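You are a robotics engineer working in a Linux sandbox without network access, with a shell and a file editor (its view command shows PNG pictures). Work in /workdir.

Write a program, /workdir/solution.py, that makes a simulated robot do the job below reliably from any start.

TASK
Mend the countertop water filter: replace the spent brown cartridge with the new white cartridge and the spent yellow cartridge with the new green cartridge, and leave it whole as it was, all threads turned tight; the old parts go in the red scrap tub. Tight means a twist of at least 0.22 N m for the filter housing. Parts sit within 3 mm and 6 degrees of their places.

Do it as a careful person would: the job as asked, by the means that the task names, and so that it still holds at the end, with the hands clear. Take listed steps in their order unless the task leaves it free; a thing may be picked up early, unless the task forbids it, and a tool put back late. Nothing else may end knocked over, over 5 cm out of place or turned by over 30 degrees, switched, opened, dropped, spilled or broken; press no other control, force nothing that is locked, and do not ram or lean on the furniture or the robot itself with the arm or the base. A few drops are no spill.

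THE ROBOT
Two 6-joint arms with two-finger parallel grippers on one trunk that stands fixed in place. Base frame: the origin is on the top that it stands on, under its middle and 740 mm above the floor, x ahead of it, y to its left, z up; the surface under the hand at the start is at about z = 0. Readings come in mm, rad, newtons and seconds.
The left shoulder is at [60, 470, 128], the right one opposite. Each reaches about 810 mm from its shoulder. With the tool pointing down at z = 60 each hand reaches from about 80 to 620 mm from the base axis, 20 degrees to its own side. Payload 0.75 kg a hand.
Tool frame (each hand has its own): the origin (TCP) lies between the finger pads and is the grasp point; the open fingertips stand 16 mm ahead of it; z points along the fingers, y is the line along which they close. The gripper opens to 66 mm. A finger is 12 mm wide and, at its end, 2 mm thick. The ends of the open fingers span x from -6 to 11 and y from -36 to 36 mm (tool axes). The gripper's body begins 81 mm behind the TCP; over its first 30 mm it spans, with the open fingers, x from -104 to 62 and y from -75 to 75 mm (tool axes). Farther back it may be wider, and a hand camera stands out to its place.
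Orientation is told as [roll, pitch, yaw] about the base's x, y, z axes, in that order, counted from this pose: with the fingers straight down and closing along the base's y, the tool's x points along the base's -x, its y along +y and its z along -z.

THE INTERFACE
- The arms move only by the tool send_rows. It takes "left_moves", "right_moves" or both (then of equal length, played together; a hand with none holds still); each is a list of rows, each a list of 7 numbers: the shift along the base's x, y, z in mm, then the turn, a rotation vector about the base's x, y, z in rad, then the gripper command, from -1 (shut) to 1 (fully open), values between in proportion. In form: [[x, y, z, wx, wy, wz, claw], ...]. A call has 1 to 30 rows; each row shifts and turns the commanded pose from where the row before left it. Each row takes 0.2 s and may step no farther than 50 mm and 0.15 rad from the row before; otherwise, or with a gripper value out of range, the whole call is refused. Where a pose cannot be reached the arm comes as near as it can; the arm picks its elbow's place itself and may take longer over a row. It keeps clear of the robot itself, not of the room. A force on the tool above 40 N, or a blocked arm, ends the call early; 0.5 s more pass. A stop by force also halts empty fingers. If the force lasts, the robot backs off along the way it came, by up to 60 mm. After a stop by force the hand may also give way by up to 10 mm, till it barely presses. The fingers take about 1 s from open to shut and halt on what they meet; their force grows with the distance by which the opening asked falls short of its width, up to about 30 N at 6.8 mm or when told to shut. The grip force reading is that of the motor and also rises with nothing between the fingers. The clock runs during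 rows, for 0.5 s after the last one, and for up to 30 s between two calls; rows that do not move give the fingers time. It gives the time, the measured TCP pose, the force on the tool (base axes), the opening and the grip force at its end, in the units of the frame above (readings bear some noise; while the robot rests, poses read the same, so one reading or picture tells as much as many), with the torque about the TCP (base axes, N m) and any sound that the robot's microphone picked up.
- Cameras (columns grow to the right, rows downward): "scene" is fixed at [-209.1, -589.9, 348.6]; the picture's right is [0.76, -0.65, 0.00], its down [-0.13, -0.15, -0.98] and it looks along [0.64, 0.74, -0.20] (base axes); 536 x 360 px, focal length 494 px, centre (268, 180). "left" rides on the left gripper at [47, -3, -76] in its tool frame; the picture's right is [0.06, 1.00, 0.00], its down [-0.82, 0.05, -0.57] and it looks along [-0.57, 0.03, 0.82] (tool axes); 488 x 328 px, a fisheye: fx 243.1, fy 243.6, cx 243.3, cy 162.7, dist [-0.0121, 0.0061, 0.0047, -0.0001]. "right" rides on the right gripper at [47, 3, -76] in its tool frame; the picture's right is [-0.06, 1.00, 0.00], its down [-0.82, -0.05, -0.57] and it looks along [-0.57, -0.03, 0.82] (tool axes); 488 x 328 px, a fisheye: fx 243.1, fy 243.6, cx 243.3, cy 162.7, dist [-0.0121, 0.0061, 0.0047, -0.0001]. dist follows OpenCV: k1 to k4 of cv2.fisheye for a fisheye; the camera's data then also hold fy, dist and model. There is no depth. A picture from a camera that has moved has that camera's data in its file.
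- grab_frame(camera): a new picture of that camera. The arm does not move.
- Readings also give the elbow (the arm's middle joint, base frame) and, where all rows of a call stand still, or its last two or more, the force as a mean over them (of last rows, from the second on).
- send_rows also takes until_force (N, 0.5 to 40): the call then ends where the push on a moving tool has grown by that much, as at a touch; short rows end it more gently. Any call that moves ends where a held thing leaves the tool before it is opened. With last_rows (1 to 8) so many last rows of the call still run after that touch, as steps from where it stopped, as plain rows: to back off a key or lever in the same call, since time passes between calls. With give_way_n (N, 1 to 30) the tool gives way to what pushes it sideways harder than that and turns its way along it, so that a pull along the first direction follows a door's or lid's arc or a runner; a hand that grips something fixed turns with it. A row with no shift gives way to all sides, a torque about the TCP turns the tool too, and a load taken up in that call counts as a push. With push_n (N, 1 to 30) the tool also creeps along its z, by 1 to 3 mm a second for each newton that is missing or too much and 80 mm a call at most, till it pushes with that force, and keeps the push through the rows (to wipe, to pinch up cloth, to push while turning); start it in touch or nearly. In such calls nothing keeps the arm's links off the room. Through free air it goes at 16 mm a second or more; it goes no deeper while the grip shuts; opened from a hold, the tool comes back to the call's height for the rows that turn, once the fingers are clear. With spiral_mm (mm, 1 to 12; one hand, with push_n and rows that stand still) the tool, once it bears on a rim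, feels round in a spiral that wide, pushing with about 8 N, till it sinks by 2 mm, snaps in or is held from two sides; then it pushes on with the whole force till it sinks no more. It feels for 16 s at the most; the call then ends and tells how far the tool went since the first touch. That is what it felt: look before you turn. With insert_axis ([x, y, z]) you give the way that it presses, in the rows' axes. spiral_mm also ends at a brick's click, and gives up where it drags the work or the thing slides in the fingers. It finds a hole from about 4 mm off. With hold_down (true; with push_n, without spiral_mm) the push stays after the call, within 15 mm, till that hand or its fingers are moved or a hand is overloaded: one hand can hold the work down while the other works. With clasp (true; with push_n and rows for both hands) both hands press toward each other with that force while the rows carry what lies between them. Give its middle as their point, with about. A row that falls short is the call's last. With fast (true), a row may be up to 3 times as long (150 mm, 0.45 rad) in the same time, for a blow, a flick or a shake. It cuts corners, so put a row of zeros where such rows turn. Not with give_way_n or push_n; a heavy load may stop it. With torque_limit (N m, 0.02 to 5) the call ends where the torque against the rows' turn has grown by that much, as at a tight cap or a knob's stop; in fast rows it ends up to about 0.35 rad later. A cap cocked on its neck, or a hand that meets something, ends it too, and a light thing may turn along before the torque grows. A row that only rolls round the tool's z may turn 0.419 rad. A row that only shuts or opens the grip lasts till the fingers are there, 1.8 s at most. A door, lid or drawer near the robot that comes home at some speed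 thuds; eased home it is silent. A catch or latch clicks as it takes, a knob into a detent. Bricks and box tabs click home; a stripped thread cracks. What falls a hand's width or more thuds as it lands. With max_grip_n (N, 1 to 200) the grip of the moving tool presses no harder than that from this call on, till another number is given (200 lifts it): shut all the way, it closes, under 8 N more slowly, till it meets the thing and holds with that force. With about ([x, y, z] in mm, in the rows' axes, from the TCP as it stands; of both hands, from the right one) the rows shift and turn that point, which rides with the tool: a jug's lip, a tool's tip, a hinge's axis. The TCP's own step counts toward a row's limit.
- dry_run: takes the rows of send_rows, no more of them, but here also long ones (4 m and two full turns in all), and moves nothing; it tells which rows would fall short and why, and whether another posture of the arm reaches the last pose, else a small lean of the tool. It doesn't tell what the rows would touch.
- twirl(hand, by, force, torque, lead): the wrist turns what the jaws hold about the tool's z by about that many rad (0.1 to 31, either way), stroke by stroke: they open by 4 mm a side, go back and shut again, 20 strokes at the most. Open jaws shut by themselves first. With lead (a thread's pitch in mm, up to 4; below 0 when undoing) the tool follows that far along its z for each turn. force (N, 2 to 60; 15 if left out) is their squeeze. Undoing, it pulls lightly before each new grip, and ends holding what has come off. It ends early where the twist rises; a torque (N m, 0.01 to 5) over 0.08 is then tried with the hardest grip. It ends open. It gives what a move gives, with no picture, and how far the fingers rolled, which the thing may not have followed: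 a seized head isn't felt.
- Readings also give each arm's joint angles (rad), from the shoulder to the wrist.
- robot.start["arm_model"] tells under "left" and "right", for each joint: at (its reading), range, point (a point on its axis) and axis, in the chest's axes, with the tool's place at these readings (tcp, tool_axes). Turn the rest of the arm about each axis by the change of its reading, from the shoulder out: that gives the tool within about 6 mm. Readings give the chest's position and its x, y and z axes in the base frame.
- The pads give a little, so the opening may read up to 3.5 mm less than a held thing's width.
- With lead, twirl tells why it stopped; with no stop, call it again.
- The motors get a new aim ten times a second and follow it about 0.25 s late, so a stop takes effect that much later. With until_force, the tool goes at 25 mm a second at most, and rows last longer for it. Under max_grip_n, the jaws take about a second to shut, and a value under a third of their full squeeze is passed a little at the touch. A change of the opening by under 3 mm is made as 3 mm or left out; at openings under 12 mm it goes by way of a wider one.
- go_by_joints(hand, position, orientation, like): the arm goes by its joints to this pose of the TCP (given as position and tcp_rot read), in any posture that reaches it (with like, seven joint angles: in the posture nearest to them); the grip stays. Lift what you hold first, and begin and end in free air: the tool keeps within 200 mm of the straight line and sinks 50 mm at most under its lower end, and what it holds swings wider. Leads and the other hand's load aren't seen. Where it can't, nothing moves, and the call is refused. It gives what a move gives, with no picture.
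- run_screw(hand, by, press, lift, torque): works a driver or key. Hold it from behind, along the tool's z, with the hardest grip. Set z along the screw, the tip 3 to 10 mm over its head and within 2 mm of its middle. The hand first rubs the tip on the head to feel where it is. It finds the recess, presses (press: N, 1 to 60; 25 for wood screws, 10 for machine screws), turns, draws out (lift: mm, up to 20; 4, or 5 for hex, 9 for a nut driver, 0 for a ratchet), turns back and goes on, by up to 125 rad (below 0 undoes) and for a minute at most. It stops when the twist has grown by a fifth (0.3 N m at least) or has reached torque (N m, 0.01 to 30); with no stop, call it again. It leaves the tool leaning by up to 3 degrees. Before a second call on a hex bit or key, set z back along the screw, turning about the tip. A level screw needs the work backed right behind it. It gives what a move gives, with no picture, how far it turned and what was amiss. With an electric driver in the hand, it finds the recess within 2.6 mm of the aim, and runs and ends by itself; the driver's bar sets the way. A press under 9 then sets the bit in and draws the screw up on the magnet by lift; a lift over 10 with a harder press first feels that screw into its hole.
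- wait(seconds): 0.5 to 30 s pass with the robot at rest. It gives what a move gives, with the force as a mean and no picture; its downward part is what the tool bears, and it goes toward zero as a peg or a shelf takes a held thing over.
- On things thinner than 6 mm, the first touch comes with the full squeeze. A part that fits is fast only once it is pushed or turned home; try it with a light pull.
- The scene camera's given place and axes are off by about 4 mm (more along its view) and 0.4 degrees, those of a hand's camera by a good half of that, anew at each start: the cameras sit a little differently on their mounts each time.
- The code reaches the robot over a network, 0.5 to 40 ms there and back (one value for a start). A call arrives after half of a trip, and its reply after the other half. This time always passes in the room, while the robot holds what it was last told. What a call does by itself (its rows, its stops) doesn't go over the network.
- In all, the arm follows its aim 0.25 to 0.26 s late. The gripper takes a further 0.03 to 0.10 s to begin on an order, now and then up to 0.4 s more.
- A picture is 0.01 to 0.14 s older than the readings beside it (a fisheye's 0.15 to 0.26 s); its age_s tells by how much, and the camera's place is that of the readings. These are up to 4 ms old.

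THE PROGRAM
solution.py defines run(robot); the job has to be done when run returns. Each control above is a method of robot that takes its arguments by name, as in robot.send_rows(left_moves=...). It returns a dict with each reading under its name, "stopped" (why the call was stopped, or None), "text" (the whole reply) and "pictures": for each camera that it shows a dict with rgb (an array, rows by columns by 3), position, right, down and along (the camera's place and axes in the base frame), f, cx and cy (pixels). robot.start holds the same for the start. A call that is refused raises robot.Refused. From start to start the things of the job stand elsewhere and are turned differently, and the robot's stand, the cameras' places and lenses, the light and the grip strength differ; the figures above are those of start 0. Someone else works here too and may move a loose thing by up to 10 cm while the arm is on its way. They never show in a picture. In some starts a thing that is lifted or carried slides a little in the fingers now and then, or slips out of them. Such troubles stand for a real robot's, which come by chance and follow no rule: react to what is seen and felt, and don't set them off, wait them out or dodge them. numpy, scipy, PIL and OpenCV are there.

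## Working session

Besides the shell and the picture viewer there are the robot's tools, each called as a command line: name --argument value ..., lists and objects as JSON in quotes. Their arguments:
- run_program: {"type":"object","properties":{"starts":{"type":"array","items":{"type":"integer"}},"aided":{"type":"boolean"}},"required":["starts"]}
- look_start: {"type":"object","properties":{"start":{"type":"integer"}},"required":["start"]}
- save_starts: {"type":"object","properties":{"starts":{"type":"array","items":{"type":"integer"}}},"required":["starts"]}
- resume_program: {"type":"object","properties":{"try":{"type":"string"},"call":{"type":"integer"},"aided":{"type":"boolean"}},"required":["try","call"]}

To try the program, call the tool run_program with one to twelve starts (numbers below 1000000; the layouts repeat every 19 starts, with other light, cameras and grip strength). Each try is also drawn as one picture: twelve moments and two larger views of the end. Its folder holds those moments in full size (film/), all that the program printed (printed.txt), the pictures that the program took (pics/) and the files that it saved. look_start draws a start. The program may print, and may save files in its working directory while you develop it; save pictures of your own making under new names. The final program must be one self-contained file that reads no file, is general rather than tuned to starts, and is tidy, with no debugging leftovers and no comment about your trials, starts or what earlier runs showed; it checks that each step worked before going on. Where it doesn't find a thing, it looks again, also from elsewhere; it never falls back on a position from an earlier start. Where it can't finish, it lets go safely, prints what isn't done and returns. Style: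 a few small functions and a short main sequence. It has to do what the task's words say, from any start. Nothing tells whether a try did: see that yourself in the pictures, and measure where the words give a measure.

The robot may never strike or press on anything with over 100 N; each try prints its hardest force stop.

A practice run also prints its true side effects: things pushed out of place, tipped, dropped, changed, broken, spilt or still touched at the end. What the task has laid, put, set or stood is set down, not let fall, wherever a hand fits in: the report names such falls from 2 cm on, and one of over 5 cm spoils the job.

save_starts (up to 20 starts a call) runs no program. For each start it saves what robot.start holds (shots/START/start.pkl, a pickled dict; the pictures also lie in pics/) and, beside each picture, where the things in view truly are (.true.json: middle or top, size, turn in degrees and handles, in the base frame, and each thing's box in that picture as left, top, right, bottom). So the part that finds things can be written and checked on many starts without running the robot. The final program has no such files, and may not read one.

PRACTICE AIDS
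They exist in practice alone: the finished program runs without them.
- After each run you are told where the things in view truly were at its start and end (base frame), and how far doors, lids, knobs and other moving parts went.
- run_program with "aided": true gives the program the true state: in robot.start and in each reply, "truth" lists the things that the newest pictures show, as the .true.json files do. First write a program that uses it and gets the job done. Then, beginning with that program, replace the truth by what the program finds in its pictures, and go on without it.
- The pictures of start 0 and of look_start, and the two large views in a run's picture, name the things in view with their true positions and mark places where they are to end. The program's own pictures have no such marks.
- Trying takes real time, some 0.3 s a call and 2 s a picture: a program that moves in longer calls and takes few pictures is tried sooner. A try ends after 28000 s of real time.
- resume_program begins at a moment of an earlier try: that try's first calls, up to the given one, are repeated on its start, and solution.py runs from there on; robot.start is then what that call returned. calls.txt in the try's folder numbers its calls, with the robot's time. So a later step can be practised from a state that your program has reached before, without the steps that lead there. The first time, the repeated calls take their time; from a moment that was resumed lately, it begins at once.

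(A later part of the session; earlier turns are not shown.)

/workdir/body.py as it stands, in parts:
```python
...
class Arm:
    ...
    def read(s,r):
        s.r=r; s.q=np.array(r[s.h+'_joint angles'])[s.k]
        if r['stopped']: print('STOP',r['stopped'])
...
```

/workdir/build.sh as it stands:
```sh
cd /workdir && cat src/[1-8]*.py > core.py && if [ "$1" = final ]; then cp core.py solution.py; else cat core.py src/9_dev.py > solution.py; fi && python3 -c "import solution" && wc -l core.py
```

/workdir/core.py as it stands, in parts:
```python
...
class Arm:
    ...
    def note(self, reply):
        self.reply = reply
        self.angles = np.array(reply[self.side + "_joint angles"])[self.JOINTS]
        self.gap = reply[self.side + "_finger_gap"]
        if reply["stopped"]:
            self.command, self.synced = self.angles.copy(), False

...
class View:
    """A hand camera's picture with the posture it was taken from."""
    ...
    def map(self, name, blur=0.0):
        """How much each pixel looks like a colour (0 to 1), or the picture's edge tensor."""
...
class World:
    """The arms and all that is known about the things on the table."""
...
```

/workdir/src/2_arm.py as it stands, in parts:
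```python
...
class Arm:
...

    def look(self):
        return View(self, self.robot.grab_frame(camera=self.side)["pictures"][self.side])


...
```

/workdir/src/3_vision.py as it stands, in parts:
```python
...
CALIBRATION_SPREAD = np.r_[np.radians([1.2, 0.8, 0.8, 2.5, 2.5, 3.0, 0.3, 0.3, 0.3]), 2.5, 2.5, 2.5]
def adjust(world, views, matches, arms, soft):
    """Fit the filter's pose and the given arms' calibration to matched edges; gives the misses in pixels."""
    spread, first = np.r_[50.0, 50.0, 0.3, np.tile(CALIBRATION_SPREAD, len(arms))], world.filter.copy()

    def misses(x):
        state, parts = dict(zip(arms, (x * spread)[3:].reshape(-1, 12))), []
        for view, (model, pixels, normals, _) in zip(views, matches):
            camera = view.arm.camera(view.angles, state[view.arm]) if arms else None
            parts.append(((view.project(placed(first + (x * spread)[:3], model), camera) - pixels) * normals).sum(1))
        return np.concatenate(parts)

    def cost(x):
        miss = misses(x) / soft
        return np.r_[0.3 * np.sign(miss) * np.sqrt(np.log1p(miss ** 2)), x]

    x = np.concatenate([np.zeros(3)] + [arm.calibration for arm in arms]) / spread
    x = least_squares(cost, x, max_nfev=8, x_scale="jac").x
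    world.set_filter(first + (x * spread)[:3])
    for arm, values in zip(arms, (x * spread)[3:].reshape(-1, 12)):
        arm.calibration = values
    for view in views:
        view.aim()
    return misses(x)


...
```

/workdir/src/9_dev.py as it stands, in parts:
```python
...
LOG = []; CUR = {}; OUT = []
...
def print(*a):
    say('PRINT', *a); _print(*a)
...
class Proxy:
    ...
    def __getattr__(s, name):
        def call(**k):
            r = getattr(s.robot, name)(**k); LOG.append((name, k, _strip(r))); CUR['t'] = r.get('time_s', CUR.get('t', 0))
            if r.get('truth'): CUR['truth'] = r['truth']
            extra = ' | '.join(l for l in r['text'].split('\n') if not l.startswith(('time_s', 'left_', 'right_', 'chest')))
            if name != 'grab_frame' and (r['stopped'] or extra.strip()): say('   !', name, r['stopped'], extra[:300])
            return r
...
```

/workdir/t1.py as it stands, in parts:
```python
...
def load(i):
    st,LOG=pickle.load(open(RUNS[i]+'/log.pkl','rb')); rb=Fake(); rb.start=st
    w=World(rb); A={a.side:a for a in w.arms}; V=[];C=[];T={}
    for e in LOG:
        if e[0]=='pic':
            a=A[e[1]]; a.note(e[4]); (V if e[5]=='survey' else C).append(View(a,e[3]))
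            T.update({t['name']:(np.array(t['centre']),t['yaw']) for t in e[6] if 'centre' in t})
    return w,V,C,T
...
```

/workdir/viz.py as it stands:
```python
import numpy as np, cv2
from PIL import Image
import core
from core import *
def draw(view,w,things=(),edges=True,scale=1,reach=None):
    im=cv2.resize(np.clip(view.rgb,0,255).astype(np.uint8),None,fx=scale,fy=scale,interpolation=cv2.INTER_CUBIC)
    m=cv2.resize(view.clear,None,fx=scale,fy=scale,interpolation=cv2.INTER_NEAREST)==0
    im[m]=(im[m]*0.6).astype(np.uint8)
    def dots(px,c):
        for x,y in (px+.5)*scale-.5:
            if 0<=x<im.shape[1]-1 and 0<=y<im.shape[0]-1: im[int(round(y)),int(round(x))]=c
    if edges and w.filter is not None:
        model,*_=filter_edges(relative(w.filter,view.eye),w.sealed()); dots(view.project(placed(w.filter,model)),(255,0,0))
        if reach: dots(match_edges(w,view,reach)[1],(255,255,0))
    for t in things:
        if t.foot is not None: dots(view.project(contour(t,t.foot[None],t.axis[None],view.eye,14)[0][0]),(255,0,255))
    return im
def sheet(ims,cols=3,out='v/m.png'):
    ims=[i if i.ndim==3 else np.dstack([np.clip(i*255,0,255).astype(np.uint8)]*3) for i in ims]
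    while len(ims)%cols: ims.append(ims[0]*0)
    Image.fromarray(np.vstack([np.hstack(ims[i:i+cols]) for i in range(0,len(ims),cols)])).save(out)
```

```bash
cd /workdir; cut -c1-210 runs/009_start0/trace.txt | head -150
```

```text
[0 t=0] >> survey 
[2 t=2]    ! send_rows None left joints allow a turn about the tool's z of: [3.84, -2.094]
[2 t=2]        line l 1 p [315.6 160.2 288.7] tip z 288.7 miss [ 0.2  0.  -1.3] 0.1 F [-6.5, 8.5, -7.9] T [-0.11, -0.04, -0.06] j6 0.87 gap 66.1 
[3 t=4]    ! send_rows None left joints allow a turn about the tool's z of: [4.014, -1.92]
[3 t=4]        swing l 1 p [199.4 188.3 300.4] tip z 300.4  F [4.8, -7.2, 6.5] T [0.07, 0.11, -0.17] j6 1.11 gap 66.1 
[5 t=6]    ! send_rows None right joints allow a turn about the tool's z of: [2.094, -3.84]
[5 t=6]        line r 1 p [ 326.2 -132.6  288.5] tip z 288.5 miss [-0.4 -0.5 -1.5] 0.1 F [-7.9, -10.4, -7.4] T [0.07, -0.05, -0.01] j6 0.90 gap 66.1 
[6 t=8]    ! send_rows None right joints allow a turn about the tool's z of: [1.92, -4.014]
[6 t=8]        swing r 1 p [ 200.  -188.1  300.7] tip z 300.7  F [5.7, 7.7, 6.0] T [-0.07, 0.08, 0.17] j6 1.11 gap 66.1 
[7 t=10]    ! send_rows None left joints allow a turn about the tool's z of: [5.585, -0.349]
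[7 t=10]        roll l 1 p [198.8 188.2 300.1] tip z 300.1  F [2.1, -2.1, 0.9] T [-0.17, -0.01, -0.12] j6 2.60 gap 66.1 True
[9 t=11]    ! send_rows None left joints allow a turn about the tool's z of: [4.538, -1.396]
[9 t=11]        roll l 1 p [198.5 188.3 300.8] tip z 300.8  F [0.7, -1.5, 1.2] T [-0.05, -0.09, 0.12] j6 1.58 gap 66.1 True
[11 t=12]    ! send_rows None left joints allow a turn about the tool's z of: [3.491, -2.443]
[11 t=12]        roll l 1 p [198.3 188.9 300.2] tip z 300.2  F [0.8, 1.0, -1.0] T [-0.15, 0.02, 0.1] j6 0.54 gap 66.1 True
[13 t=13]    ! send_rows None left joints allow a turn about the tool's z of: [2.443, -3.491]
[13 t=13]        roll l 1 p [198.  188.8 300.2] tip z 300.2  F [1.1, -2.2, -0.1] T [-0.12, -0.11, 0.1] j6 -0.51 gap 66.1 True
[15 t=14]    ! send_rows None left joints allow a turn about the tool's z of: [1.396, -4.538]
[15 t=14]        roll l 1 p [198.2 189.  300.2] tip z 300.2  F [-0.8, -2.6, -0.4] T [-0.09, -0.08, 0.15] j6 -1.56 gap 66.1 True
[17 t=16]    ! send_rows None left joints allow a turn about the tool's z of: [0.349, -5.585]
[17 t=16]        roll l 1 p [198.2 189.1 300.2] tip z 300.2  F [0.5, -1.9, 0.8] T [-0.11, -0.07, 0.15] j6 -2.60 gap 66.1 True
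[19 t=17]    ! send_rows None right joints allow a turn about the tool's z of: [0.349, -5.585]
[19 t=17]        roll r 1 p [ 199.2 -188.5  300.2] tip z 300.2  F [4.8, 6.2, 4.4] T [-0.05, 0.11, 0.13] j6 2.61 gap 66.1 True
[21 t=18]    ! send_rows None right joints allow a turn about the tool's z of: [1.396, -4.538]
[21 t=18]        roll r 1 p [ 199.1 -188.5  300.8] tip z 300.8  F [4.0, 7.8, 5.0] T [-0.09, -0.05, -0.18] j6 1.58 gap 66.1 True
[23 t=19]    ! send_rows None right joints allow a turn about the tool's z of: [2.443, -3.491]
[23 t=19]        roll r 1 p [ 198.8 -188.8  300.2] tip z 300.2  F [3.0, 5.4, 2.8] T [-0.04, 0.11, -0.08] j6 0.54 gap 66.1 True
[25 t=21]    ! send_rows None right joints allow a turn about the tool's z of: [3.491, -2.443]
[25 t=21]        roll r 1 p [ 198.9 -188.9  300.2] tip z 300.2  F [1.0, 3.6, 1.1] T [0.04, -0.08, -0.14] j6 -0.52 gap 66.1 True
[27 t=22]    ! send_rows None right joints allow a turn about the tool's z of: [4.538, -1.396]
[27 t=22]        roll r 1 p [ 198.8 -188.9  300.2] tip z 300.2  F [3.4, 5.1, 3.3] T [-0.04, 0.1, -0.09] j6 -1.56 gap 66.1 True
[29 t=23]    ! send_rows None right joints allow a turn about the tool's z of: [5.585, -0.349]
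[29 t=23]        roll r 1 p [ 198.7 -189.4  300.2] tip z 300.2  F [1.7, 2.6, 1.8] T [-0.09, 0.13, -0.1] j6 -2.60 gap 66.1 True
[30 t=23]     align 6 False filter [322.5 -49.3] -6.5 fit 149/0.56 err [-27.5 -29.3]
[30 t=23]     align 6 True filter [327.6 -32.9] -7.1 fit 463/0.67 err [-22.4 -12.9]
[30 t=23]     align 6 True filter [346.7 -20.8] 1.3 fit 244/0.62 err [-3.3 -0.8]
[30 t=23]     align 6 False filter [344.1 -17.9] 0.7 fit 507/0.58 err [-5.9  2.1]
[30 t=23]     align 12 True filter [351.5 -22. ] -2.0 fit 961/0.62 err [ 1.5 -2. ]
[30 t=23]     tub 12 True 0.49 [422.  274.    1.2] [([419.0, 275.0, 20.0], -106.0)]
[30 t=23] >> rest right
[31 t=33]    ! send_rows None right joints allow a turn about the tool's z of: [3.84, -2.094]
[32 t=38]    ! send_rows None right joints allow a turn about the tool's z of: [2.793, -3.142]
[32 t=38]        swing r 2 p [ 257.2 -424.1  291.7] tip z 291.7  F [4.6, 1.5, 3.6] T [0.08, -0.09, 0.12] j6 0.18 gap 66.1 
[33 t=44]    ! send_rows None left joints allow a turn about the tool's z of: [2.618, -3.316]
[34 t=48]    ! send_rows None left joints allow a turn about the tool's z of: [3.84, -2.094]
[34 t=48]        swing l 2 p [345.   62.9 234.5] tip z 234.5  F [-9.6, 14.5, -9.1] T [-0.09, -0.18, -0.1] j6 0.88 gap 66.1 
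[35 t=50]    ! send_rows None left joints allow a turn about the tool's z of: [5.411, -0.698]
[35 t=50]        roll l 1 p [345.2  62.8 233.3] tip z 233.3  F [-9.6, 13.8, -8.5] T [-0.08, -0.12, -0.1] j6 2.35 gap 66.1 True
[37 t=51]    ! send_rows None left joints allow a turn about the tool's z of: [3.84, -2.269]
[37 t=51]        roll l 1 p [345.6  61.8 234.5] tip z 234.5  F [-3.4, 3.8, -1.4] T [-0.04, -0.12, 0.15] j6 0.80 gap 66.1 True
[39 t=53]    ! send_rows None left joints allow a turn about the tool's z of: [2.269, -3.84]
[39 t=53]        roll l 1 p [345.8  61.6 233.9] tip z 233.9  F [0.5, -1.4, 2.7] T [-0.1, 0.01, 0.11] j6 -0.78 gap 66.1 True
[41 t=54]    ! send_rows None left joints allow a turn about the tool's z of: [0.698, -5.411]
[41 t=54]        roll l 1 p [345.4  62.9 233.9] tip z 233.9  F [-9.3, 13.5, -7.7] T [-0.06, -0.08, 0.13] j6 -2.34 gap 66.1 True
[42 t=54]     align 16 False filter [349.6 -20.1] 0.7 fit 1337/0.59 err [-0.4 -0.1]
[42 t=54] >> rest left
[43 t=63]    ! send_rows None left joints allow a turn about the tool's z of: [2.443, -3.491]
[44 t=66]    ! send_rows None left joints allow a turn about the tool's z of: [3.142, -2.793]
[44 t=66]        swing l 2 p [258.8 423.  292.4] tip z 292.4  F [3.4, -2.1, 4.5] T [0.03, -0.12, -0.07] j6 0.11 gap 66.1 
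[45 t=71]    ! send_rows None right joints allow a turn about the tool's z of: [2.094, -3.84]
[45 t=71]        swing r 1 p [ 342.6 -102.1  235.6] tip z 235.6  F [-4.7, -7.6, -3.5] T [-0.07, 0.08, 0.12] j6 0.93 gap 66.1 
[46 t=72]    ! send_rows None right joints allow a turn about the tool's z of: [0.698, -5.411]
[46 t=72]        roll r 1 p [ 342.9 -102.3  235.1] tip z 235.1  F [-6.9, -9.6, -5.0] T [0.12, -0.02, 0.17] j6 2.34 gap 66.1 True
[48 t=73]    ! send_rows None right joints allow a turn about the tool's z of: [2.269, -3.84]
[48 t=73]        roll r 1 p [ 343.7 -101.2  234.8] tip z 234.8  F [-1.7, -1.9, -0.2] T [-0.03, -0.01, -0.14] j6 0.79 gap 66.1 True
[50 t=75]    ! send_rows None right joints allow a turn about the tool's z of: [3.84, -2.269]
[50 t=75]        roll r 1 p [ 343.  -101.2  235.4] tip z 235.4  F [-1.9, -3.0, -0.8] T [-0.08, 0.02, -0.16] j6 -0.77 gap 66.1 True
[52 t=76]    ! send_rows None right joints allow a turn about the tool's z of: [5.411, -0.698]
[52 t=76]        roll r 1 p [ 342.4 -100.5  235.4] tip z 235.4  F [-2.0, -2.6, 0.5] T [-0.11, 0.06, -0.13] j6 -2.34 gap 66.1 True
[53 t=76]     align 20 True filter [350.2 -21.1] 0.8 fit 1890/0.62 err [ 0.2 -1.1]
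[53 t=76]     tub 12 True 0.48 [410.  274.    1.3] [([419.0, 275.0, 20.0], -106.0)]
[53 t=76]     relocate white cartridge 12 450 False 0.29 
[53 t=76]     relocate green cartridge 12 450 True 0.52 est [125.7  42.1  47.5] tilt 0.0 err [ 1.7 -2.9 -0.5] truetilt 0
[53 t=76] >> open_housing left brown
[53 t=76] >> rest right
[54 t=102]    ! send_rows None right joints allow a turn about the tool's z of: [3.491, -2.443]
[55 t=106]    ! send_rows None right joints allow a turn about the tool's z of: [2.793, -3.142]
[55 t=106]        swing r 2 p [ 260.  -421.2  290.4] tip z 290.4  F [3.9, 1.7, 4.4] T [0.1, -0.08, 0.17] j6 0.16 gap 66.1 
[55 t=106]     choose left 24 21 room 18
[56 t=107]    ! send_rows None left joints allow a turn about the tool's z of: [3.142, -2.793]
[56 t=107]        grip l 1 p [257.8 423.4 290.7] tip z 290.7  F [1.7, -0.7, 0.0] T [0.01, 0.0, -0.03] j6 0.11 gap 66.1 
[57 t=112]    ! send_rows None left joints allow a turn about the tool's z of: [2.967, -2.967]
[57 t=112]        swing l 1 p [348.3  64.3 198.7] tip z 198.7  F [-9.0, 12.6, -5.0] T [0.12, 0.04, 0.04] j6 0.05 gap 66.1 
[58 t=112]     align 1 True filter [361.  -21.5] 7.4 fit 117/0.87 err [11.  -1.5]
[59 t=113]    ! send_rows None left joints allow a turn about the tool's z of: [2.967, -2.967]
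[59 t=113]        line l 1 p [349.7  62.  175.4] tip z 175.4 miss [-0.3 -0.8 -1.6] 0.2 F [1.0, -1.3, 4.6] T [0.15, 0.07, 0.11] j6 0.04 gap 66.1 
[59 t=113]        settle l 0 p [349.7  62.  175.4] tip z 175.4 miss [-0.3 -0.8 -1.6] 0.2 F [1.0, -1.3, 4.6] T [0.15, 0.07, 0.11] j6 0.04 gap 66.1 
[60 t=114]    ! send_rows None left joints allow a turn about the tool's z of: [2.967, -2.967]
[60 t=114]        line l 1 p [349.4  63.3 134.1] tip z 134.1 miss [-0.5  0.6 -4.9] 0.5 F [3.8, -6.4, 2.8] T [0.08, 0.14, -0.02] j6 0.04 gap 66.1 
[61 t=115]    ! send_rows None left joints allow a turn about the tool's z of: [2.967, -2.967]
[61 t=115]        line l 1 p [350.9  63.  138.9] tip z 138.9 miss [ 0.9  0.3 -0.1] 0.3 F [-5.2, 7.2, -4.3] T [-0.09, -0.08, -0.06] j6 0.04 gap 66.1 
[62 t=116]    ! send_rows None left joints allow a turn about the tool's z of: [2.967, -2.967]
[63 t=117]    ! send_rows None left joints allow a turn about the tool's z of: [2.967, -2.967]
[64 t=118]    ! send_rows None left joints allow a turn about the tool's z of: [2.967, -2.967]
[64 t=118]        settle l 4 p [349.5  63.2 138.9] tip z 138.9 miss [-0.4  0.5 -0.1] 0.6 F [0.1, -0.6, -0.8] T [-0.1, -0.12, 0.08] j6 0.04 gap 66.1 
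[65 t=119]    ! send_rows None left joints allow a turn about the tool's z of: [2.967, -2.967]
[65 t=119]        grip l 1 p [349.5  63.2 138.9] tip z 138.9  F [-0.5, -1.5, -0.5] T [-0.08, -0.12, 0.13] j6 0.04 gap 66.1 
[66 t=121]    ! send_rows None left joints allow a turn about the tool's z of: [0.175, -5.76]
[66 t=121]        roll l 1 p [349.9  64.1 141. ] tip z 141.0  F [-1.9, 1.7, -0.9] T [-0.1, -0.13, 0.08] j6 -2.84 gap 66.1 True
[67 t=123]    ! send_rows None left joints allow a turn about the tool's z of: [0.175, -5.76]
[67 t=123]        grip l 1 p [349.4  63.8 141. ] tip z 141.0  F [-4.3, 4.7, 0.2] T [-0.02, -0.27, 0.11] j6 -2.85 gap 52.6 
[68 t=127]    ! send_rows None left joints allow a turn about the tool's z of: [5.76, -0.175]
[68 t=127]        roll l 1 p [349.4  64.1 143.1] tip z 44.1  F [-5.0, 6.7, -3.8] T [-0.3, 0.21, -0.15] j6 2.84 gap 52.4 True
[69 t=128]    ! send_rows None left joints allow a turn about the tool's z of: [5.76, -0.175]
[69 t=128]        grip l 1 p [351.   64.3 143.6] tip z 143.6  F [2.1, -3.4, 0.4] T [0.12, 0.16, -0.11] j6 2.85 gap 66.1 
[70 t=131]    ! send_rows None left joints allow a turn about the tool's z of: [0.175, -5.76]
[70 t=131]        roll l 1 p [350.6  64.5 144.5] tip z 144.5  F [-0.2, -0.5, -0.8] T [0.01, 0.01, 0.08] j6 -2.84 gap 66.1 True
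[71 t=133]    ! send_rows None left joints allow a turn about the tool's z of: [0.175, -5.76]
[71 t=133]        grip l 1 p [349.4  63.6 144.5] tip z 144.5  F [-1.1, 1.9, 0.4] T [-0.34, 0.16, 0.0] j6 -2.85 gap 53.1 
[72 t=137]    ! send_rows None left joints allow a turn about the tool's z of: [5.76, -0.175]
[72 t=137]        roll l 1 p [349.3  63.9 146.6] tip z 46.2  F [-0.8, 2.1, -2.6] T [-0.19, 0.52, -0.16] j6 2.84 gap 53.1 True
[73 t=138]    ! send_rows None left joints allow a turn about the tool's z of: [5.76, -0.175]
[73 t=138]        grip l 1 p [349.8  64.9 147.8] tip z 147.8  F [-4.1, 5.8, -2.6] T [-0.07, -0.01, -0.06] j6 2.85 gap 66.1 
[74 t=142]    ! send_rows None left joints allow a turn about the tool's z of: [0.175, -5.76]
[74 t=142]        roll l 1 p [350.1  65.2 147.8] tip z 147.8  F [-2.9, 4.3, -2.3] T [0.0, 0.01, 0.12] j6 -2.84 gap 66.1 True
[75 t=143]    ! send_rows None left joints allow a turn about the tool's z of: [0.175, -5.76]
[75 t=143]        grip l 1 p [349.8  63.2 148.4] tip z 148.4  F [-2.3, 2.0, 0.1] T [-0.31, 0.09, 0.03] j6 -2.85 gap 52.4 
[76 t=147]    ! send_rows None left joints allow a turn about the tool's z of: [5.76, -0.175]
[76 t=147]        roll l 1 p [349.8  63.6 149.3] tip z 47.2  F [-1.0, 1.8, -2.3] T [-0.23, 0.42, -0.15] j6 2.84 gap 52.4 True
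[77 t=148]    ! send_rows None left joints allow a turn about the tool's z of: [5.76, -0.175]
[77 t=148]        grip l 1 p [350.3  65.  149.3] tip z 149.3  F [-3.1, 3.2, -2.9] T [-0.15, -0.04, -0.07] j6 2.84 gap 66.1 
[78 t=152]    ! send_rows None left joints allow a turn about the tool's z of: [0.175, -5.76]
[78 t=152]        roll l 1 p [350.3  64.2 150.5] tip z 150.5  F [-2.9, 3.4, -2.0] T [-0.08, -0.06, 0.1] j6 -2.84 gap 66.1 True
[79 t=153]    ! send_rows None left joints allow a turn about the tool's z of: [0.175, -5.76]
[79 t=153]        grip l 1 p [348.9  63.7 150.5] tip z 150.5  F [2.1, -3.7, 2.6] T [0.01, 0.4, -0.02] j6 -2.85 gap 53.3 
[80 t=157]    ! send_rows None left joints allow a turn about the tool's z of: [5.76, -0.175]
[80 t=157]        roll l 1 p [351.2  64.  152.6] tip z 49.2  F [-4.7, 5.3, 0.0] T [-0.3, -0.1, -0.07] j6 2.84 gap 53.3 True
[81 t=160]    ! send_rows None left joints allow a turn about the tool's z of: [5.76, -0.175]
[81 t=160]        line l 1 p [350.4  65.  247.4] tip z 144.1 miss [-1.2  1.4  1.1] 0.3 F [-11.3, 14.9, -10.4] T [-0.09, -0.11, -0.08] j6 2.85 gap 53.3 
[82 t=160]     hold housing of the brown cartridge 0.69 [ -3.    1.2 101.9] 1.2 gap 53.3 est [348.3  66.8 201.6] tilt 2.2 err [-1.7  1.8 -1.4] truetilt 1
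[82 t=160] >> park left
[82 t=160]     choose left 96 6 room 74
[83 t=163]    ! send_rows None left joints allow a turn about the tool's z of: [5.585, -0.349]
[83 t=163]        swing l 1 p [202.7 153.4 230.1] tip z 128.1  F [4.7, -8.5, 2.7] T [0.07, 0.1, 0.07] j6 2.60 gap 53.3 
[84 t=165]    ! send_rows None left joints allow a turn about the tool's z of: [5.585, -0.349]
[84 t=165]        line l 1 p [201.5 155.6 143.9] tip z 42.0 miss [-0.5 -0.   2. ] 0.3 F [-0.1, -1.8, 2.7] T [0.08, 0.09, 0.02] j6 2.59 gap 53.3 
[85 t=165]     hold housing of the brown cartridge 0.73 [  1.    0.9 103.1] -0.4 gap 53.3 est [201.6 153.7  96.9] tilt 1.9 err [ 0.6 -1.3 -1.1] truetilt 1
[86 t=167]    ! send_rows None left joints allow a turn about the tool's z of: [5.585, -0.349]
[86 t=167]        line l 1 p [202.4 157.  108.6] tip z 5.5 miss [0.1 0.6 0.5] 0.1 F [1.5, -0.5, 3.1] T [0.09, 0.11, -0.04] j6 2.60 gap 53.3 
[87 t=168]    ! send_rows None left joints allow a turn about the tool's z of: [5.585, -0.349]
[87 t=168]        shift l 1 p [202.6 156.6 104.3] tip z 1.2  F [0.9, -0.2, 2.5] T [0.12, 0.14, -0.13] j6 2.60 gap 53.3 
[88 t=169]    ! send_rows None left joints allow a turn about the tool's z of: [5.585, -0.349]
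[88 t=169]        shift l 1 p [202.8 156.3 101.5] tip z -1.6  F [2.8, -2.2, 8.6] T [0.16, 0.18, -0.11] j6 2.60 gap 53.3 
[89 t=170]    ! send_rows None left joints allow a turn about the tool's z of: [5.585, -0.349]
[89 t=170]        shift l 1 p [202.5 156.8 101.5] tip z -1.6  F [1.0, 0.9, 15.6] T [0.35, 0.35, -0.14] j6 2.60 gap 53.3 
[89 t=170] >> let_go left
[90 t=171]    ! send_rows None left joints allow a turn about the tool's z of: [5.585, -0.349]
[91 t=173]    ! send_rows None left joints allow a turn about the tool's z of: [5.585, -0.349]
[91 t=173]        grip l 1 p [202.5 156.8 101.5] tip z 101.5  F [-0.6, -0.3, -1.2] T [-0.1, -0.11, -0.13] j6 2.60 gap 66.1 
[92 t=174]    ! send_rows None left joints allow a turn about the tool's z of: [5.585, -0.349]
```

```bash
cd /workdir && sed -i "s/if not l.startswith(('time_s', 'left_', 'right_', 'chest')))/if not l.startswith(('time_s', 'left_', 'right_', 'chest', 'left joints', 'right joints')))/" src/9_dev.py && cat > off.py <<'E'
import pickle,glob,sys,time,numpy as np,cv2
from viz import *
np.set_printoptions(precision=1,suppress=True,linewidth=200)
class Fake: pass
class Run:
    def __init__(s,name):
        s.dir=sorted(glob.glob(f'runs/{name}*'))[0] if not name.startswith('runs') else name
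        s.start,s.LOG,s.SNAP=pickle.load(open(s.dir+'/log.pkl','rb')); s.looks=[x for x in s.SNAP if x['kind']=='look']
        s.offset=int(sorted(f for f in glob.glob(s.dir+'/pics/*.png') if not f.split('/')[-1].startswith('000'))[0].split('/')[-1].split('_')[0])-s.looks[0]['call']
    def world(s,snap=None):
        rb=Fake(); rb.start=s.start; w=World(rb)
        if snap:
            w.filter,w.tub,w.back=snap['filter'],snap['tub'],snap['back']
            for t in (*w.housings.values(),*w.cartridges.values()): t.foot,t.axis,t.socket,t.in_hand=snap['things'][t.name]
            for a,c,h in zip(w.arms,snap['cal'],snap['held']): a.calibration=c.copy(); a.held=h and s.thing(w,h)
        return w
    def thing(s,w,name): return [t for t in (*w.housings.values(),*w.cartridges.values()) if t.name==name][0]
    def view(s,w,call):
        name,k,r=s.LOG[call-1]; side=k['camera']; a=w.arms[side=='right']
        a.note([x[2] for x in s.LOG[:call] if side+'_position' in x[2]][-1])
        p=dict(r['pictures'][side]); p['rgb']=np.array(Image.open(f'{s.dir}/pics/{call+s.offset:03d}_{side}.png').convert('RGB'))
        v=View(a,p); v.call=call; v.truth=r.get('truth'); return v
    def at(s,call):
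        sn=[x for x in s.looks if x['call']==call][0]; w=s.world(sn); return w,s.view(w,call)
    def survey(s):
        w=s.world(); return w,[s.view(w,x['call']) for x in s.looks[:20]]
def truth(views):
    T={}
    for v in views: T.update({t['name']:t for t in v.truth or [] if 'centre' in t})
    return T
E
cat > t3.py <<'E'
from off import *
r=Run('009'); sn=[x for x in r.SNAP if x['kind']=='open_housing'][0]; w=r.world(sn)
V=[r.view(w,x['call']) for x in r.looks[:21]]
w.cartridges['white'].foot=np.array([222.,-16,0])
sel=[V[i] for i in (2,3,8,9,13,20)]
sheet([draw(v,w,[w.cartridges['white']],reach=5) for v in sel[:3]]+[v.map('blue') for v in sel[:3]]+[draw(v,w,[w.cartridges['white']],reach=5) for v in sel[3:]]+[v.map('blue') for v in sel[3:]])
E
python3 t3.py; grep -v ' ! \|roll\|grip\|swing' runs/009_start0/trace.txt | cut -c1-190 | tail -52 | head -36
```

```text
[122 t=212]        line l 1 p [343.1  57.3 149.2] tip z 68.5 miss [ 0.3  2.2 -6.5] 0.6 F [1.0, -0.4, -6.4] T [-0.13, -0.14, 0.0] j6 -1.21 gap 28.4 
[123 t=212]     hold brown cartridge 0.79 [55.9  0.4 67. ] -37.9 gap 28.4 est [343.4  60.9 109.6] tilt 1.0 err [-3.6 -6.1 -8.4] truetilt 5
[123 t=212]     choose left 10 9 room 18
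[124 t=215]        line l 1 p [343.5  58.  213.4] tip z 126.2 miss [0.6 0.7 1. ] 0.1 F [0.6, -0.4, -6.7] T [-0.11, -0.12, -0.02] j6 -1.07 gap 28.4 
[126 t=221]        line l 1 p [400.7 244.  104.5] tip z 79.0 miss [ 1.8 -1.1 -0.6] 0.4 F [2.2, -1.0, 2.8] T [0.04, 0.17, -0.02] j6 -1.10 gap 28.4 
[127 t=221]     hold brown cartridge 0.67 [57.2 -0.  65.4] -36.6 gap 28.4 est [413.4 280.9  97.4] tilt 69.8 err [ 0.4  5.9 -4.6] truetilt 68
[127 t=221]     tub 1 False 0.20 [410.  274.    1.3] [([419.0, 275.0, 20.0], -106.0)]
[128 t=223]        line l 1 p [400.4 244.5  47. ] tip z 25.7 miss [0.2 0.7 1.1] 0.2 F [0.3, 0.2, 2.9] T [0.06, 0.15, -0.01] j6 -0.99 gap 28.4 
[129 t=224]        shift l 1 p [399.9 243.6  42.7] tip z 21.2  F [1.5, -0.3, 2.9] T [0.09, 0.18, 0.0] j6 -0.99 gap 28.4 
[130 t=226]        shift l 1 p [400.1 243.4  38.1] tip z 16.7  F [1.8, 0.1, 2.0] T [0.1, 0.21, -0.02] j6 -0.98 gap 28.4 
[131 t=227]        shift l 1 p [400.  242.7  36.8] tip z 15.6  F [-0.8, -1.9, 5.7] T [0.35, 0.13, 0.08] j6 -0.98 gap 28.4 
[132 t=228]        shift l 1 p [398.6 241.4  32. ] tip z 10.6  F [0.5, -2.7, 7.0] T [0.29, 0.11, 0.08] j6 -0.97 gap 28.4 
[133 t=229]        shift l 1 p [398.  240.6  28.3] tip z 6.9  F [-0.6, -2.2, 6.4] T [0.29, 0.09, 0.04] j6 -0.96 gap 28.4 
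[134 t=230]        shift l 1 p [399.1 240.5  27.2] tip z 6.0  F [-1.3, -1.6, 8.2] T [-0.04, 0.03, 0.05] j6 -0.96 gap 28.4 
[134 t=230] >> let_go left
[137 t=234]        line l 1 p [383.3 204.6  78.2] tip z 78.2 miss [-3.5 -1.  -2.5] 1.3 F [2.1, 0.4, -5.7] T [0.06, -0.06, 0.01] j6 -1.00 gap 42.5 
[138 t=234]     relocate brown cartridge 1 20 True 0.73 est [406.1 267.5  20.5] tilt 90.0 err [-2.9 -2.5  0.5] truetilt 90
[138 t=234] >> insert left white cartridge brown
[139 t=236]        line l 1 p [383.4 203.5 140.9] tip z 140.9 miss [ 0.1 -1.1 -0.1] 0.2 F [-1.1, 1.1, -4.8] T [-0.23, -0.07, 0.04] j6 -1.08 gap 42.5 
[152 t=250] >> rest left
[167 t=271] >> rest right
[169 t=282]     relocate white cartridge 12 450 True 0.48 est [219.5 -20.3  47.5] tilt 0.0 err [-2.5 -4.3 -0.5] truetilt 0
[169 t=282]     choose left 120 18 room 30
[169 t=282] >> pick left white cartridge
[169 t=282] >> rest right
[169 t=282]     choose left 120 18 room 30
[172 t=305]     relocate white cartridge 1 20 False 0.33 est [219.5 -20.3  47.5] tilt 0.0 err [-2.5 -4.3 -0.5] truetilt 0
[172 t=305]     relocate white cartridge 1 130 True 0.41 est [201.2 -51.6  16.5] tilt 90.0 err [-20.8 -35.6 -31.5] truetilt 0
[172 t=305]     choose left 2 0 room -20
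[172 t=305] Traceback (most recent call last):
  File "solution.py", line 1273, in run
    try: _run(Proxy(robot))
         ~~~~^^^^^^^^^^^^^^
  File "solution.py", line 1195, in run
    insert(world, arm, world.cartridges[new], spent)
    ~~~~~~^^^^^^^^^^^^^^^^^^^^^^^^^^^^^^^^^^^^^^^^^^Traceback (most recent call last):
  File "/workdir/t3.py", line 3, in <module>
    V=[r.view(w,x['call']) for x in r.looks[:21]]
       ~~~~~~^^^^^^^^^^^^^
  File "/workdir/off.py", line 21, in view
    p=dict(r['pictures'][side]); p['rgb']=np.array(Image.open(f'{s.dir}/pics/{call+s.offset:03d}_{side}.png').convert('RGB'))
                                                   ~~~~~~~~~~^^^^^^^^^^^^^^^^^^^^^^^^^^^^^^^^^^^^^^^^^^^^^^^^
    fp = builtins.open(filename, "rb")
FileNotFoundError: [Errno 2] No such file or directory: 'runs/009_start0/pics/013_left.png'
```

View /workdir/v/m.png

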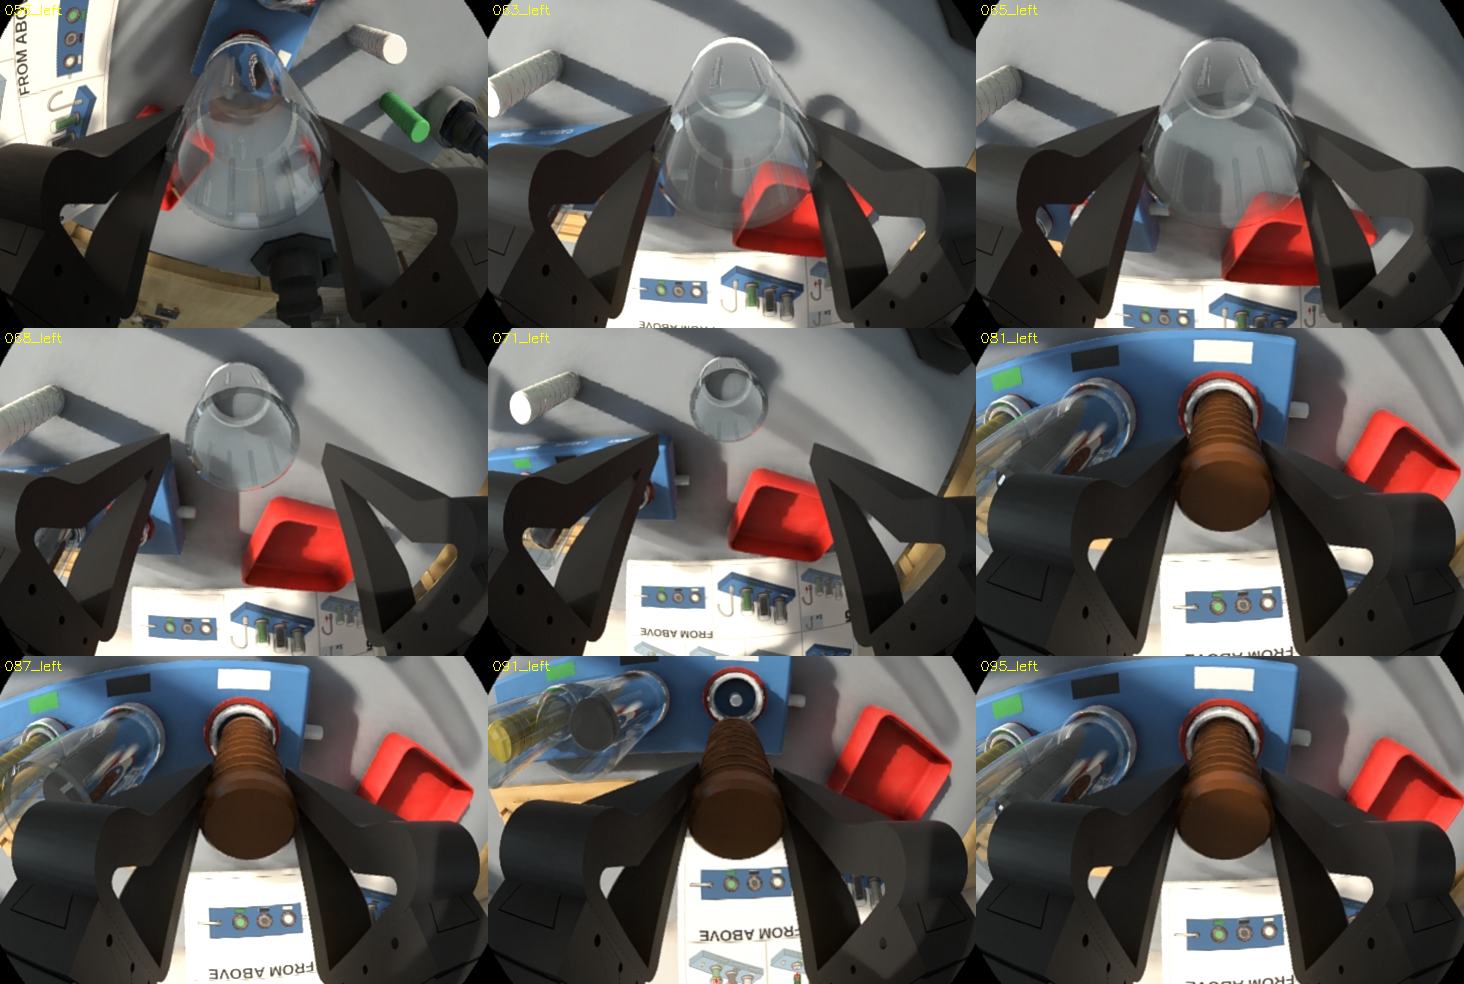

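```bash
cd /workdir && ls runs/009_start0/pics | grep png | tr '\n' ' '; echo; head -14 runs/009_start0/calls.txt | cut -c1-120; python3 -c "
from off import *
r=Run('009'); print([x['call'] for x in r.looks], r.offset)"
```

```text
000_left.png 000_right.png 000_scene.png 009_left.png 011_left.png 014_left.png 016_left.png 018_left.png 020_left.png 022_right.png 025_right.png 027_right.png 029_right.png 031_right.png 033_right.png 042_left.png 044_left.png 046_left.png 048_left.png 055_right.png 057_right.png 059_right.png 062_right.png 069_left.png 098_left.png 102_left.png 111_left.png 116_left.png 120_left.png 122_left.png 124_left.png 126_left.png 128_left.png 130_left.png 135_left.png 143_left.png 148_left.png 160_left.png 165_left.png 167_left.png 169_left.png 171_left.png 173_left.png 175_left.png 181_right.png 183_right.png 185_right.png 187_right.png 190_right.png 192_right.png 198_left.png 
1 0.7 s go_by_joints
2 2.0 s send_rows
3 4.0 s send_rows
4 4.7 s go_by_joints
5 6.4 s send_rows
6 8.5 s send_rows
7 9.8 s send_rows
8 9.8 s grab_frame
9 10.9 s send_rows
10 10.9 s grab_frame
11 12.1 s send_rows
12 12.1 s grab_frame
13 13.2 s send_rows
14 13.2 s grab_frame
[8, 10, 12, 14, 16, 18, 20, 22, 24, 26, 28, 30, 36, 38, 40, 42, 47, 49, 51, 53, 58, 82, 85, 93, 98, 101, 103, 105, 107, 109, 111, 115, 123, 127, 138, 142, 144, 146, 148, 150, 152, 157, 159, 161, 163, 165, 167, 172] 1
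```

```bash
cd /workdir && python3 - <<'E'
s=open('off.py').read()
a=s.index("        s.offset=");b=s.index("    def world")
s=s[:a]+"""        files=sorted((f for f in glob.glob(s.dir+'/pics/*.png') if not f.split('/')[-1].startswith('000')),key=lambda f:int(f.split('/')[-1].split('_')[0]))
        s.files=dict(zip([i+1 for i,x in enumerate(s.LOG) if x[0]=='grab_frame'],files))
"""+s[b:]
s=s.replace("f'{s.dir}/pics/{call+s.offset:03d}_{side}.png'","s.files[call]")
open('off.py','w').write(s)
E
python3 t3.py && echo ok
```

```text
ok
```

View /workdir/v/m.png

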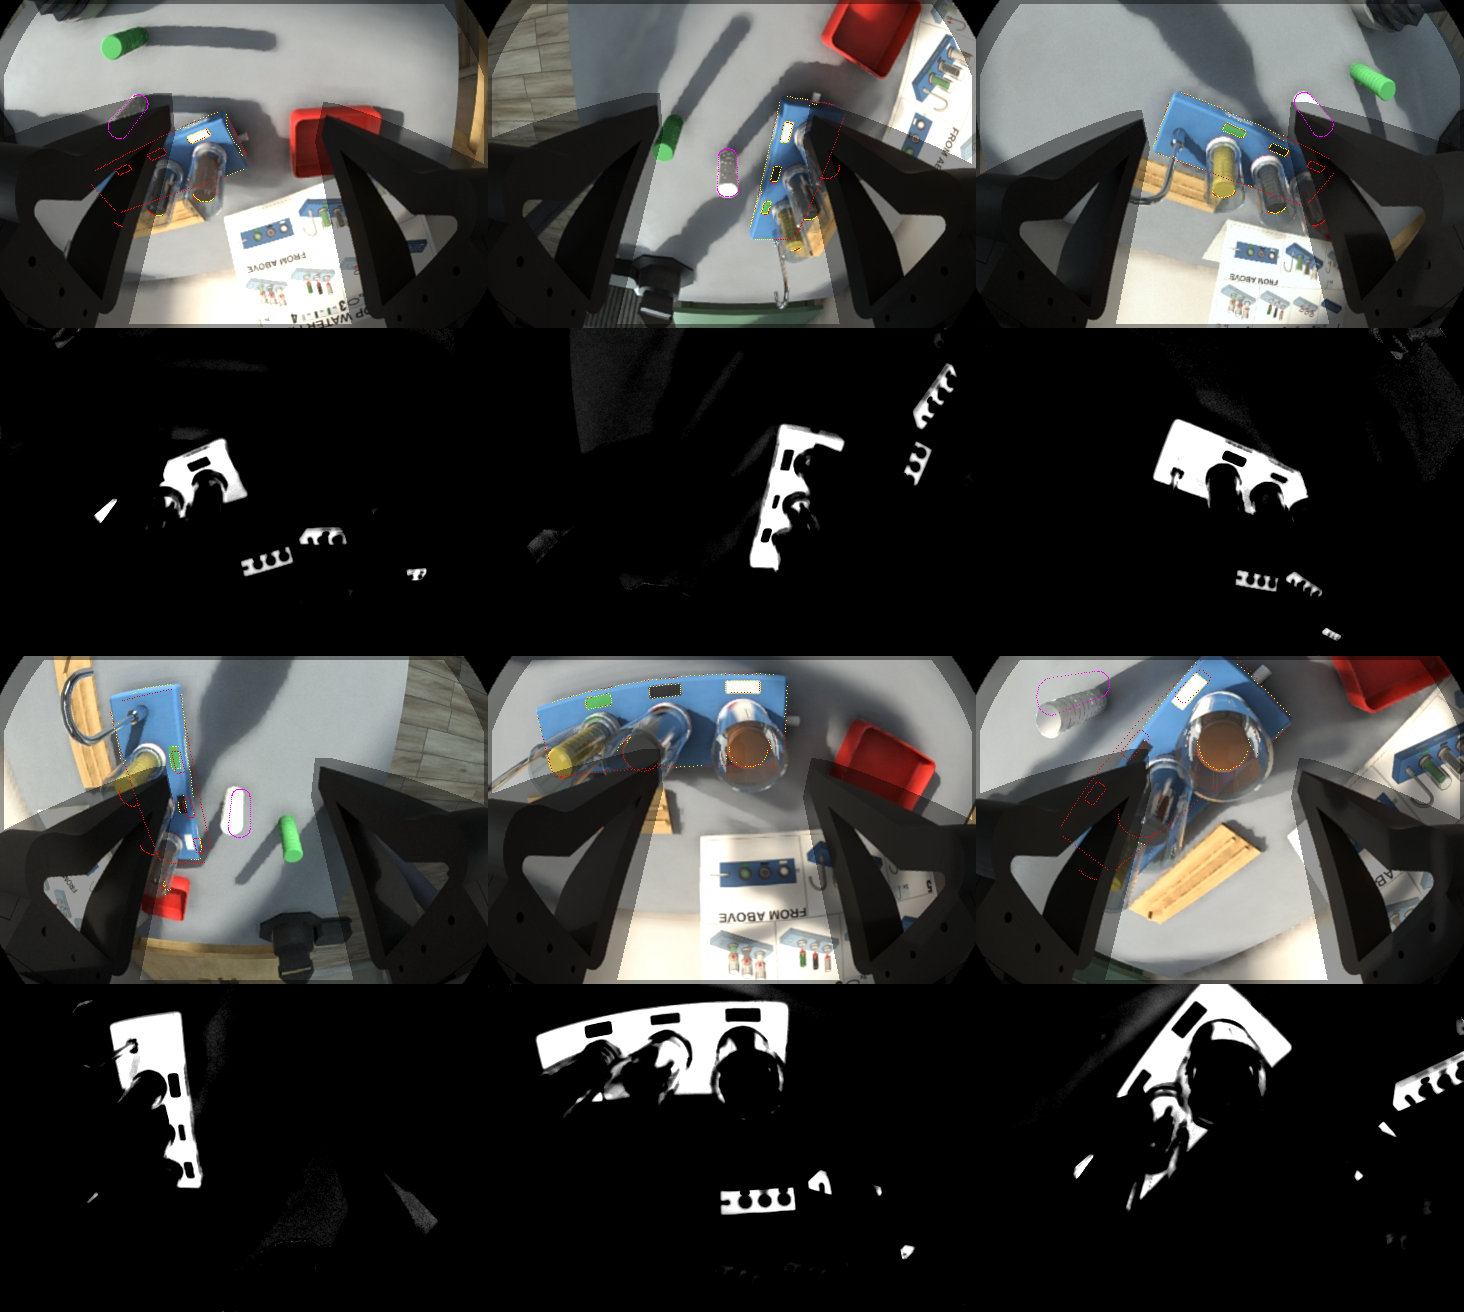

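```bash
cd /workdir && python3 - <<'E'
s=open('src/2_arm.py').read()
s=s.replace('''    def look(self):
''','''    def look(self):
        self.note(self.robot.wait(seconds=0.5))   # a picture is older than the readings
''')
open('src/2_arm.py','w').write(s)
s=open('src/3_vision.py').read()
s=s.replace('''    spread, first = np.r_[50.0, 50.0, 0.3, np.tile(CALIBRATION_SPREAD, len(arms))], world.filter.copy()
''','''    first = world.filter.copy()
    spread = np.r_[(50.0, 50.0, 0.3) if len(views) > 1 else (8.0, 8.0, 0.006), np.tile(CALIBRATION_SPREAD, len(arms))]
''')
open('src/3_vision.py','w').write(s)
E
sh build.sh; cat > tr.sh <<'E'
# usage: tr.sh RUN [from] [to]  -- condensed trace
d=$(ls -d runs/$1* | head -1); grep -v ' roll \| grip \| swing \| line \|>> rest\| choose ' $d/trace.txt | cut -c1-${W:-175} | sed -n "${2:-1},${3:-200}p"
E
```

```text
1200 core.py
```

run_program --starts '[0]' --aided true

```text
start 0: the program ran to its end; ended at 218 s after 140 calls; force stops 0; side effects: wf spent brown is still touched; wf scrap is still touched; picture: runs/010_start0/film.png
truly, at the start (base frame, mm): red seal middle [350.0, 65.0, 40.0], turned -90.0 degrees; white cartridge middle [222.0, -16.0, 48.0], turned -75.0 degrees; red seal middle [350.0, -20.0, 40.0], turned -90.0 degrees; black cartridge middle [350.0, -20.0, 86.0], turned -90.0 degrees; red seal middle [350.0, -105.0, 40.0], turned -90.0 degrees; green cartridge middle [124.0, 45.0, 48.0], turned 168.0 degrees; filter housing middle [350.0, 65.0, 98.0], turned -90.0 degrees; filter housing middle [350.0, -20.0, 98.0], turned -90.0 degrees; filter housing middle [350.0, -105.0, 98.0], turned -90.0 degrees; filter spout middle [350.0, -215.0, 125.0], turned -90.0 degrees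; spent brown cartridge middle [350.0, 65.0, 86.0], turned -90.0 degrees; spent yellow cartridge middle [350.0, -105.0, 86.0], turned -90.0 degrees; red scrap tub top [419.0, 275.0, 4.0], turned -106.0 degrees; filter base middle [350.0, -41.0, 30.0], turned -90.0 degrees; seal board middle [490.0, -190.0, 13.0], turned -90.0 degrees; red scrap tub middle [419.0, 275.0, 20.0], turned -106.0 degrees
truly, at the end (base frame, mm): red seal middle [350.0, 65.0, 40.0], turned -90.0 degrees; white cartridge middle [222.0, -16.0, 48.0], turned -75.0 degrees; red seal middle [350.0, -20.0, 40.0], turned -90.0 degrees; black cartridge middle [350.0, -20.0, 86.0], turned -90.0 degrees; red seal middle [350.0, -105.0, 40.0], turned -90.0 degrees; green cartridge middle [124.0, 45.0, 48.0], turned 168.0 degrees; filter housing middle [201.0, 140.0, 56.0], turned 112.0 degrees; filter housing middle [350.0, -20.0, 98.0], turned -90.0 degrees; filter housing middle [350.0, -105.0, 98.0], turned -90.0 degrees; filter spout middle [350.0, -215.0, 125.0], turned -90.0 degrees; spent brown cartridge middle [421.0, 283.0, 21.0], turned -105.0 degrees; spent yellow cartridge middle [350.0, -105.0, 86.0], turned -90.0 degrees; red scrap tub top [419.0, 275.0, 4.0], turned -106.0 degrees; red scrap tub middle [419.0, 275.0, 20.0], turned -106.0 degrees; leaflet middle [624.0, 215.0, 133.0], turned -87.0 degrees; filter base middle [350.0, -41.0, 30.0], turned -90.0 degrees
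Traceback (most recent call last):
  File "solution.py", line 1275, in run
    try: _run(Proxy(robot))
         ~~~~^^^^^^^^^^^^^^
  File "solution.py", line 1196, in run
    discard(world, world.cartridges[spent])
    ~~~~~~~^^^^^^^^^^^^^^^^^^^^^^^^^^^^^^^^
  File "solution.py", line 1241, in g
    r = f(*a, **k)
  File "solution.py", line 1127, in discard
    set_down(arm, R, foot, axis, 2 * thing.radius + 9)
    ~~~~~~~~^^^^^^^^^^^^^^^^^^^^^^^^^^^^^^^^^^^^^^^^^^
  File "solution.py", line 1047, in set_down
    raise Trouble(f"the {arm.held.name} doesn't come to rest where it should")
<run_path>.Trouble: the brown cartridge doesn't come to rest where it should

calls 140 time 218.2 cpu 13
```

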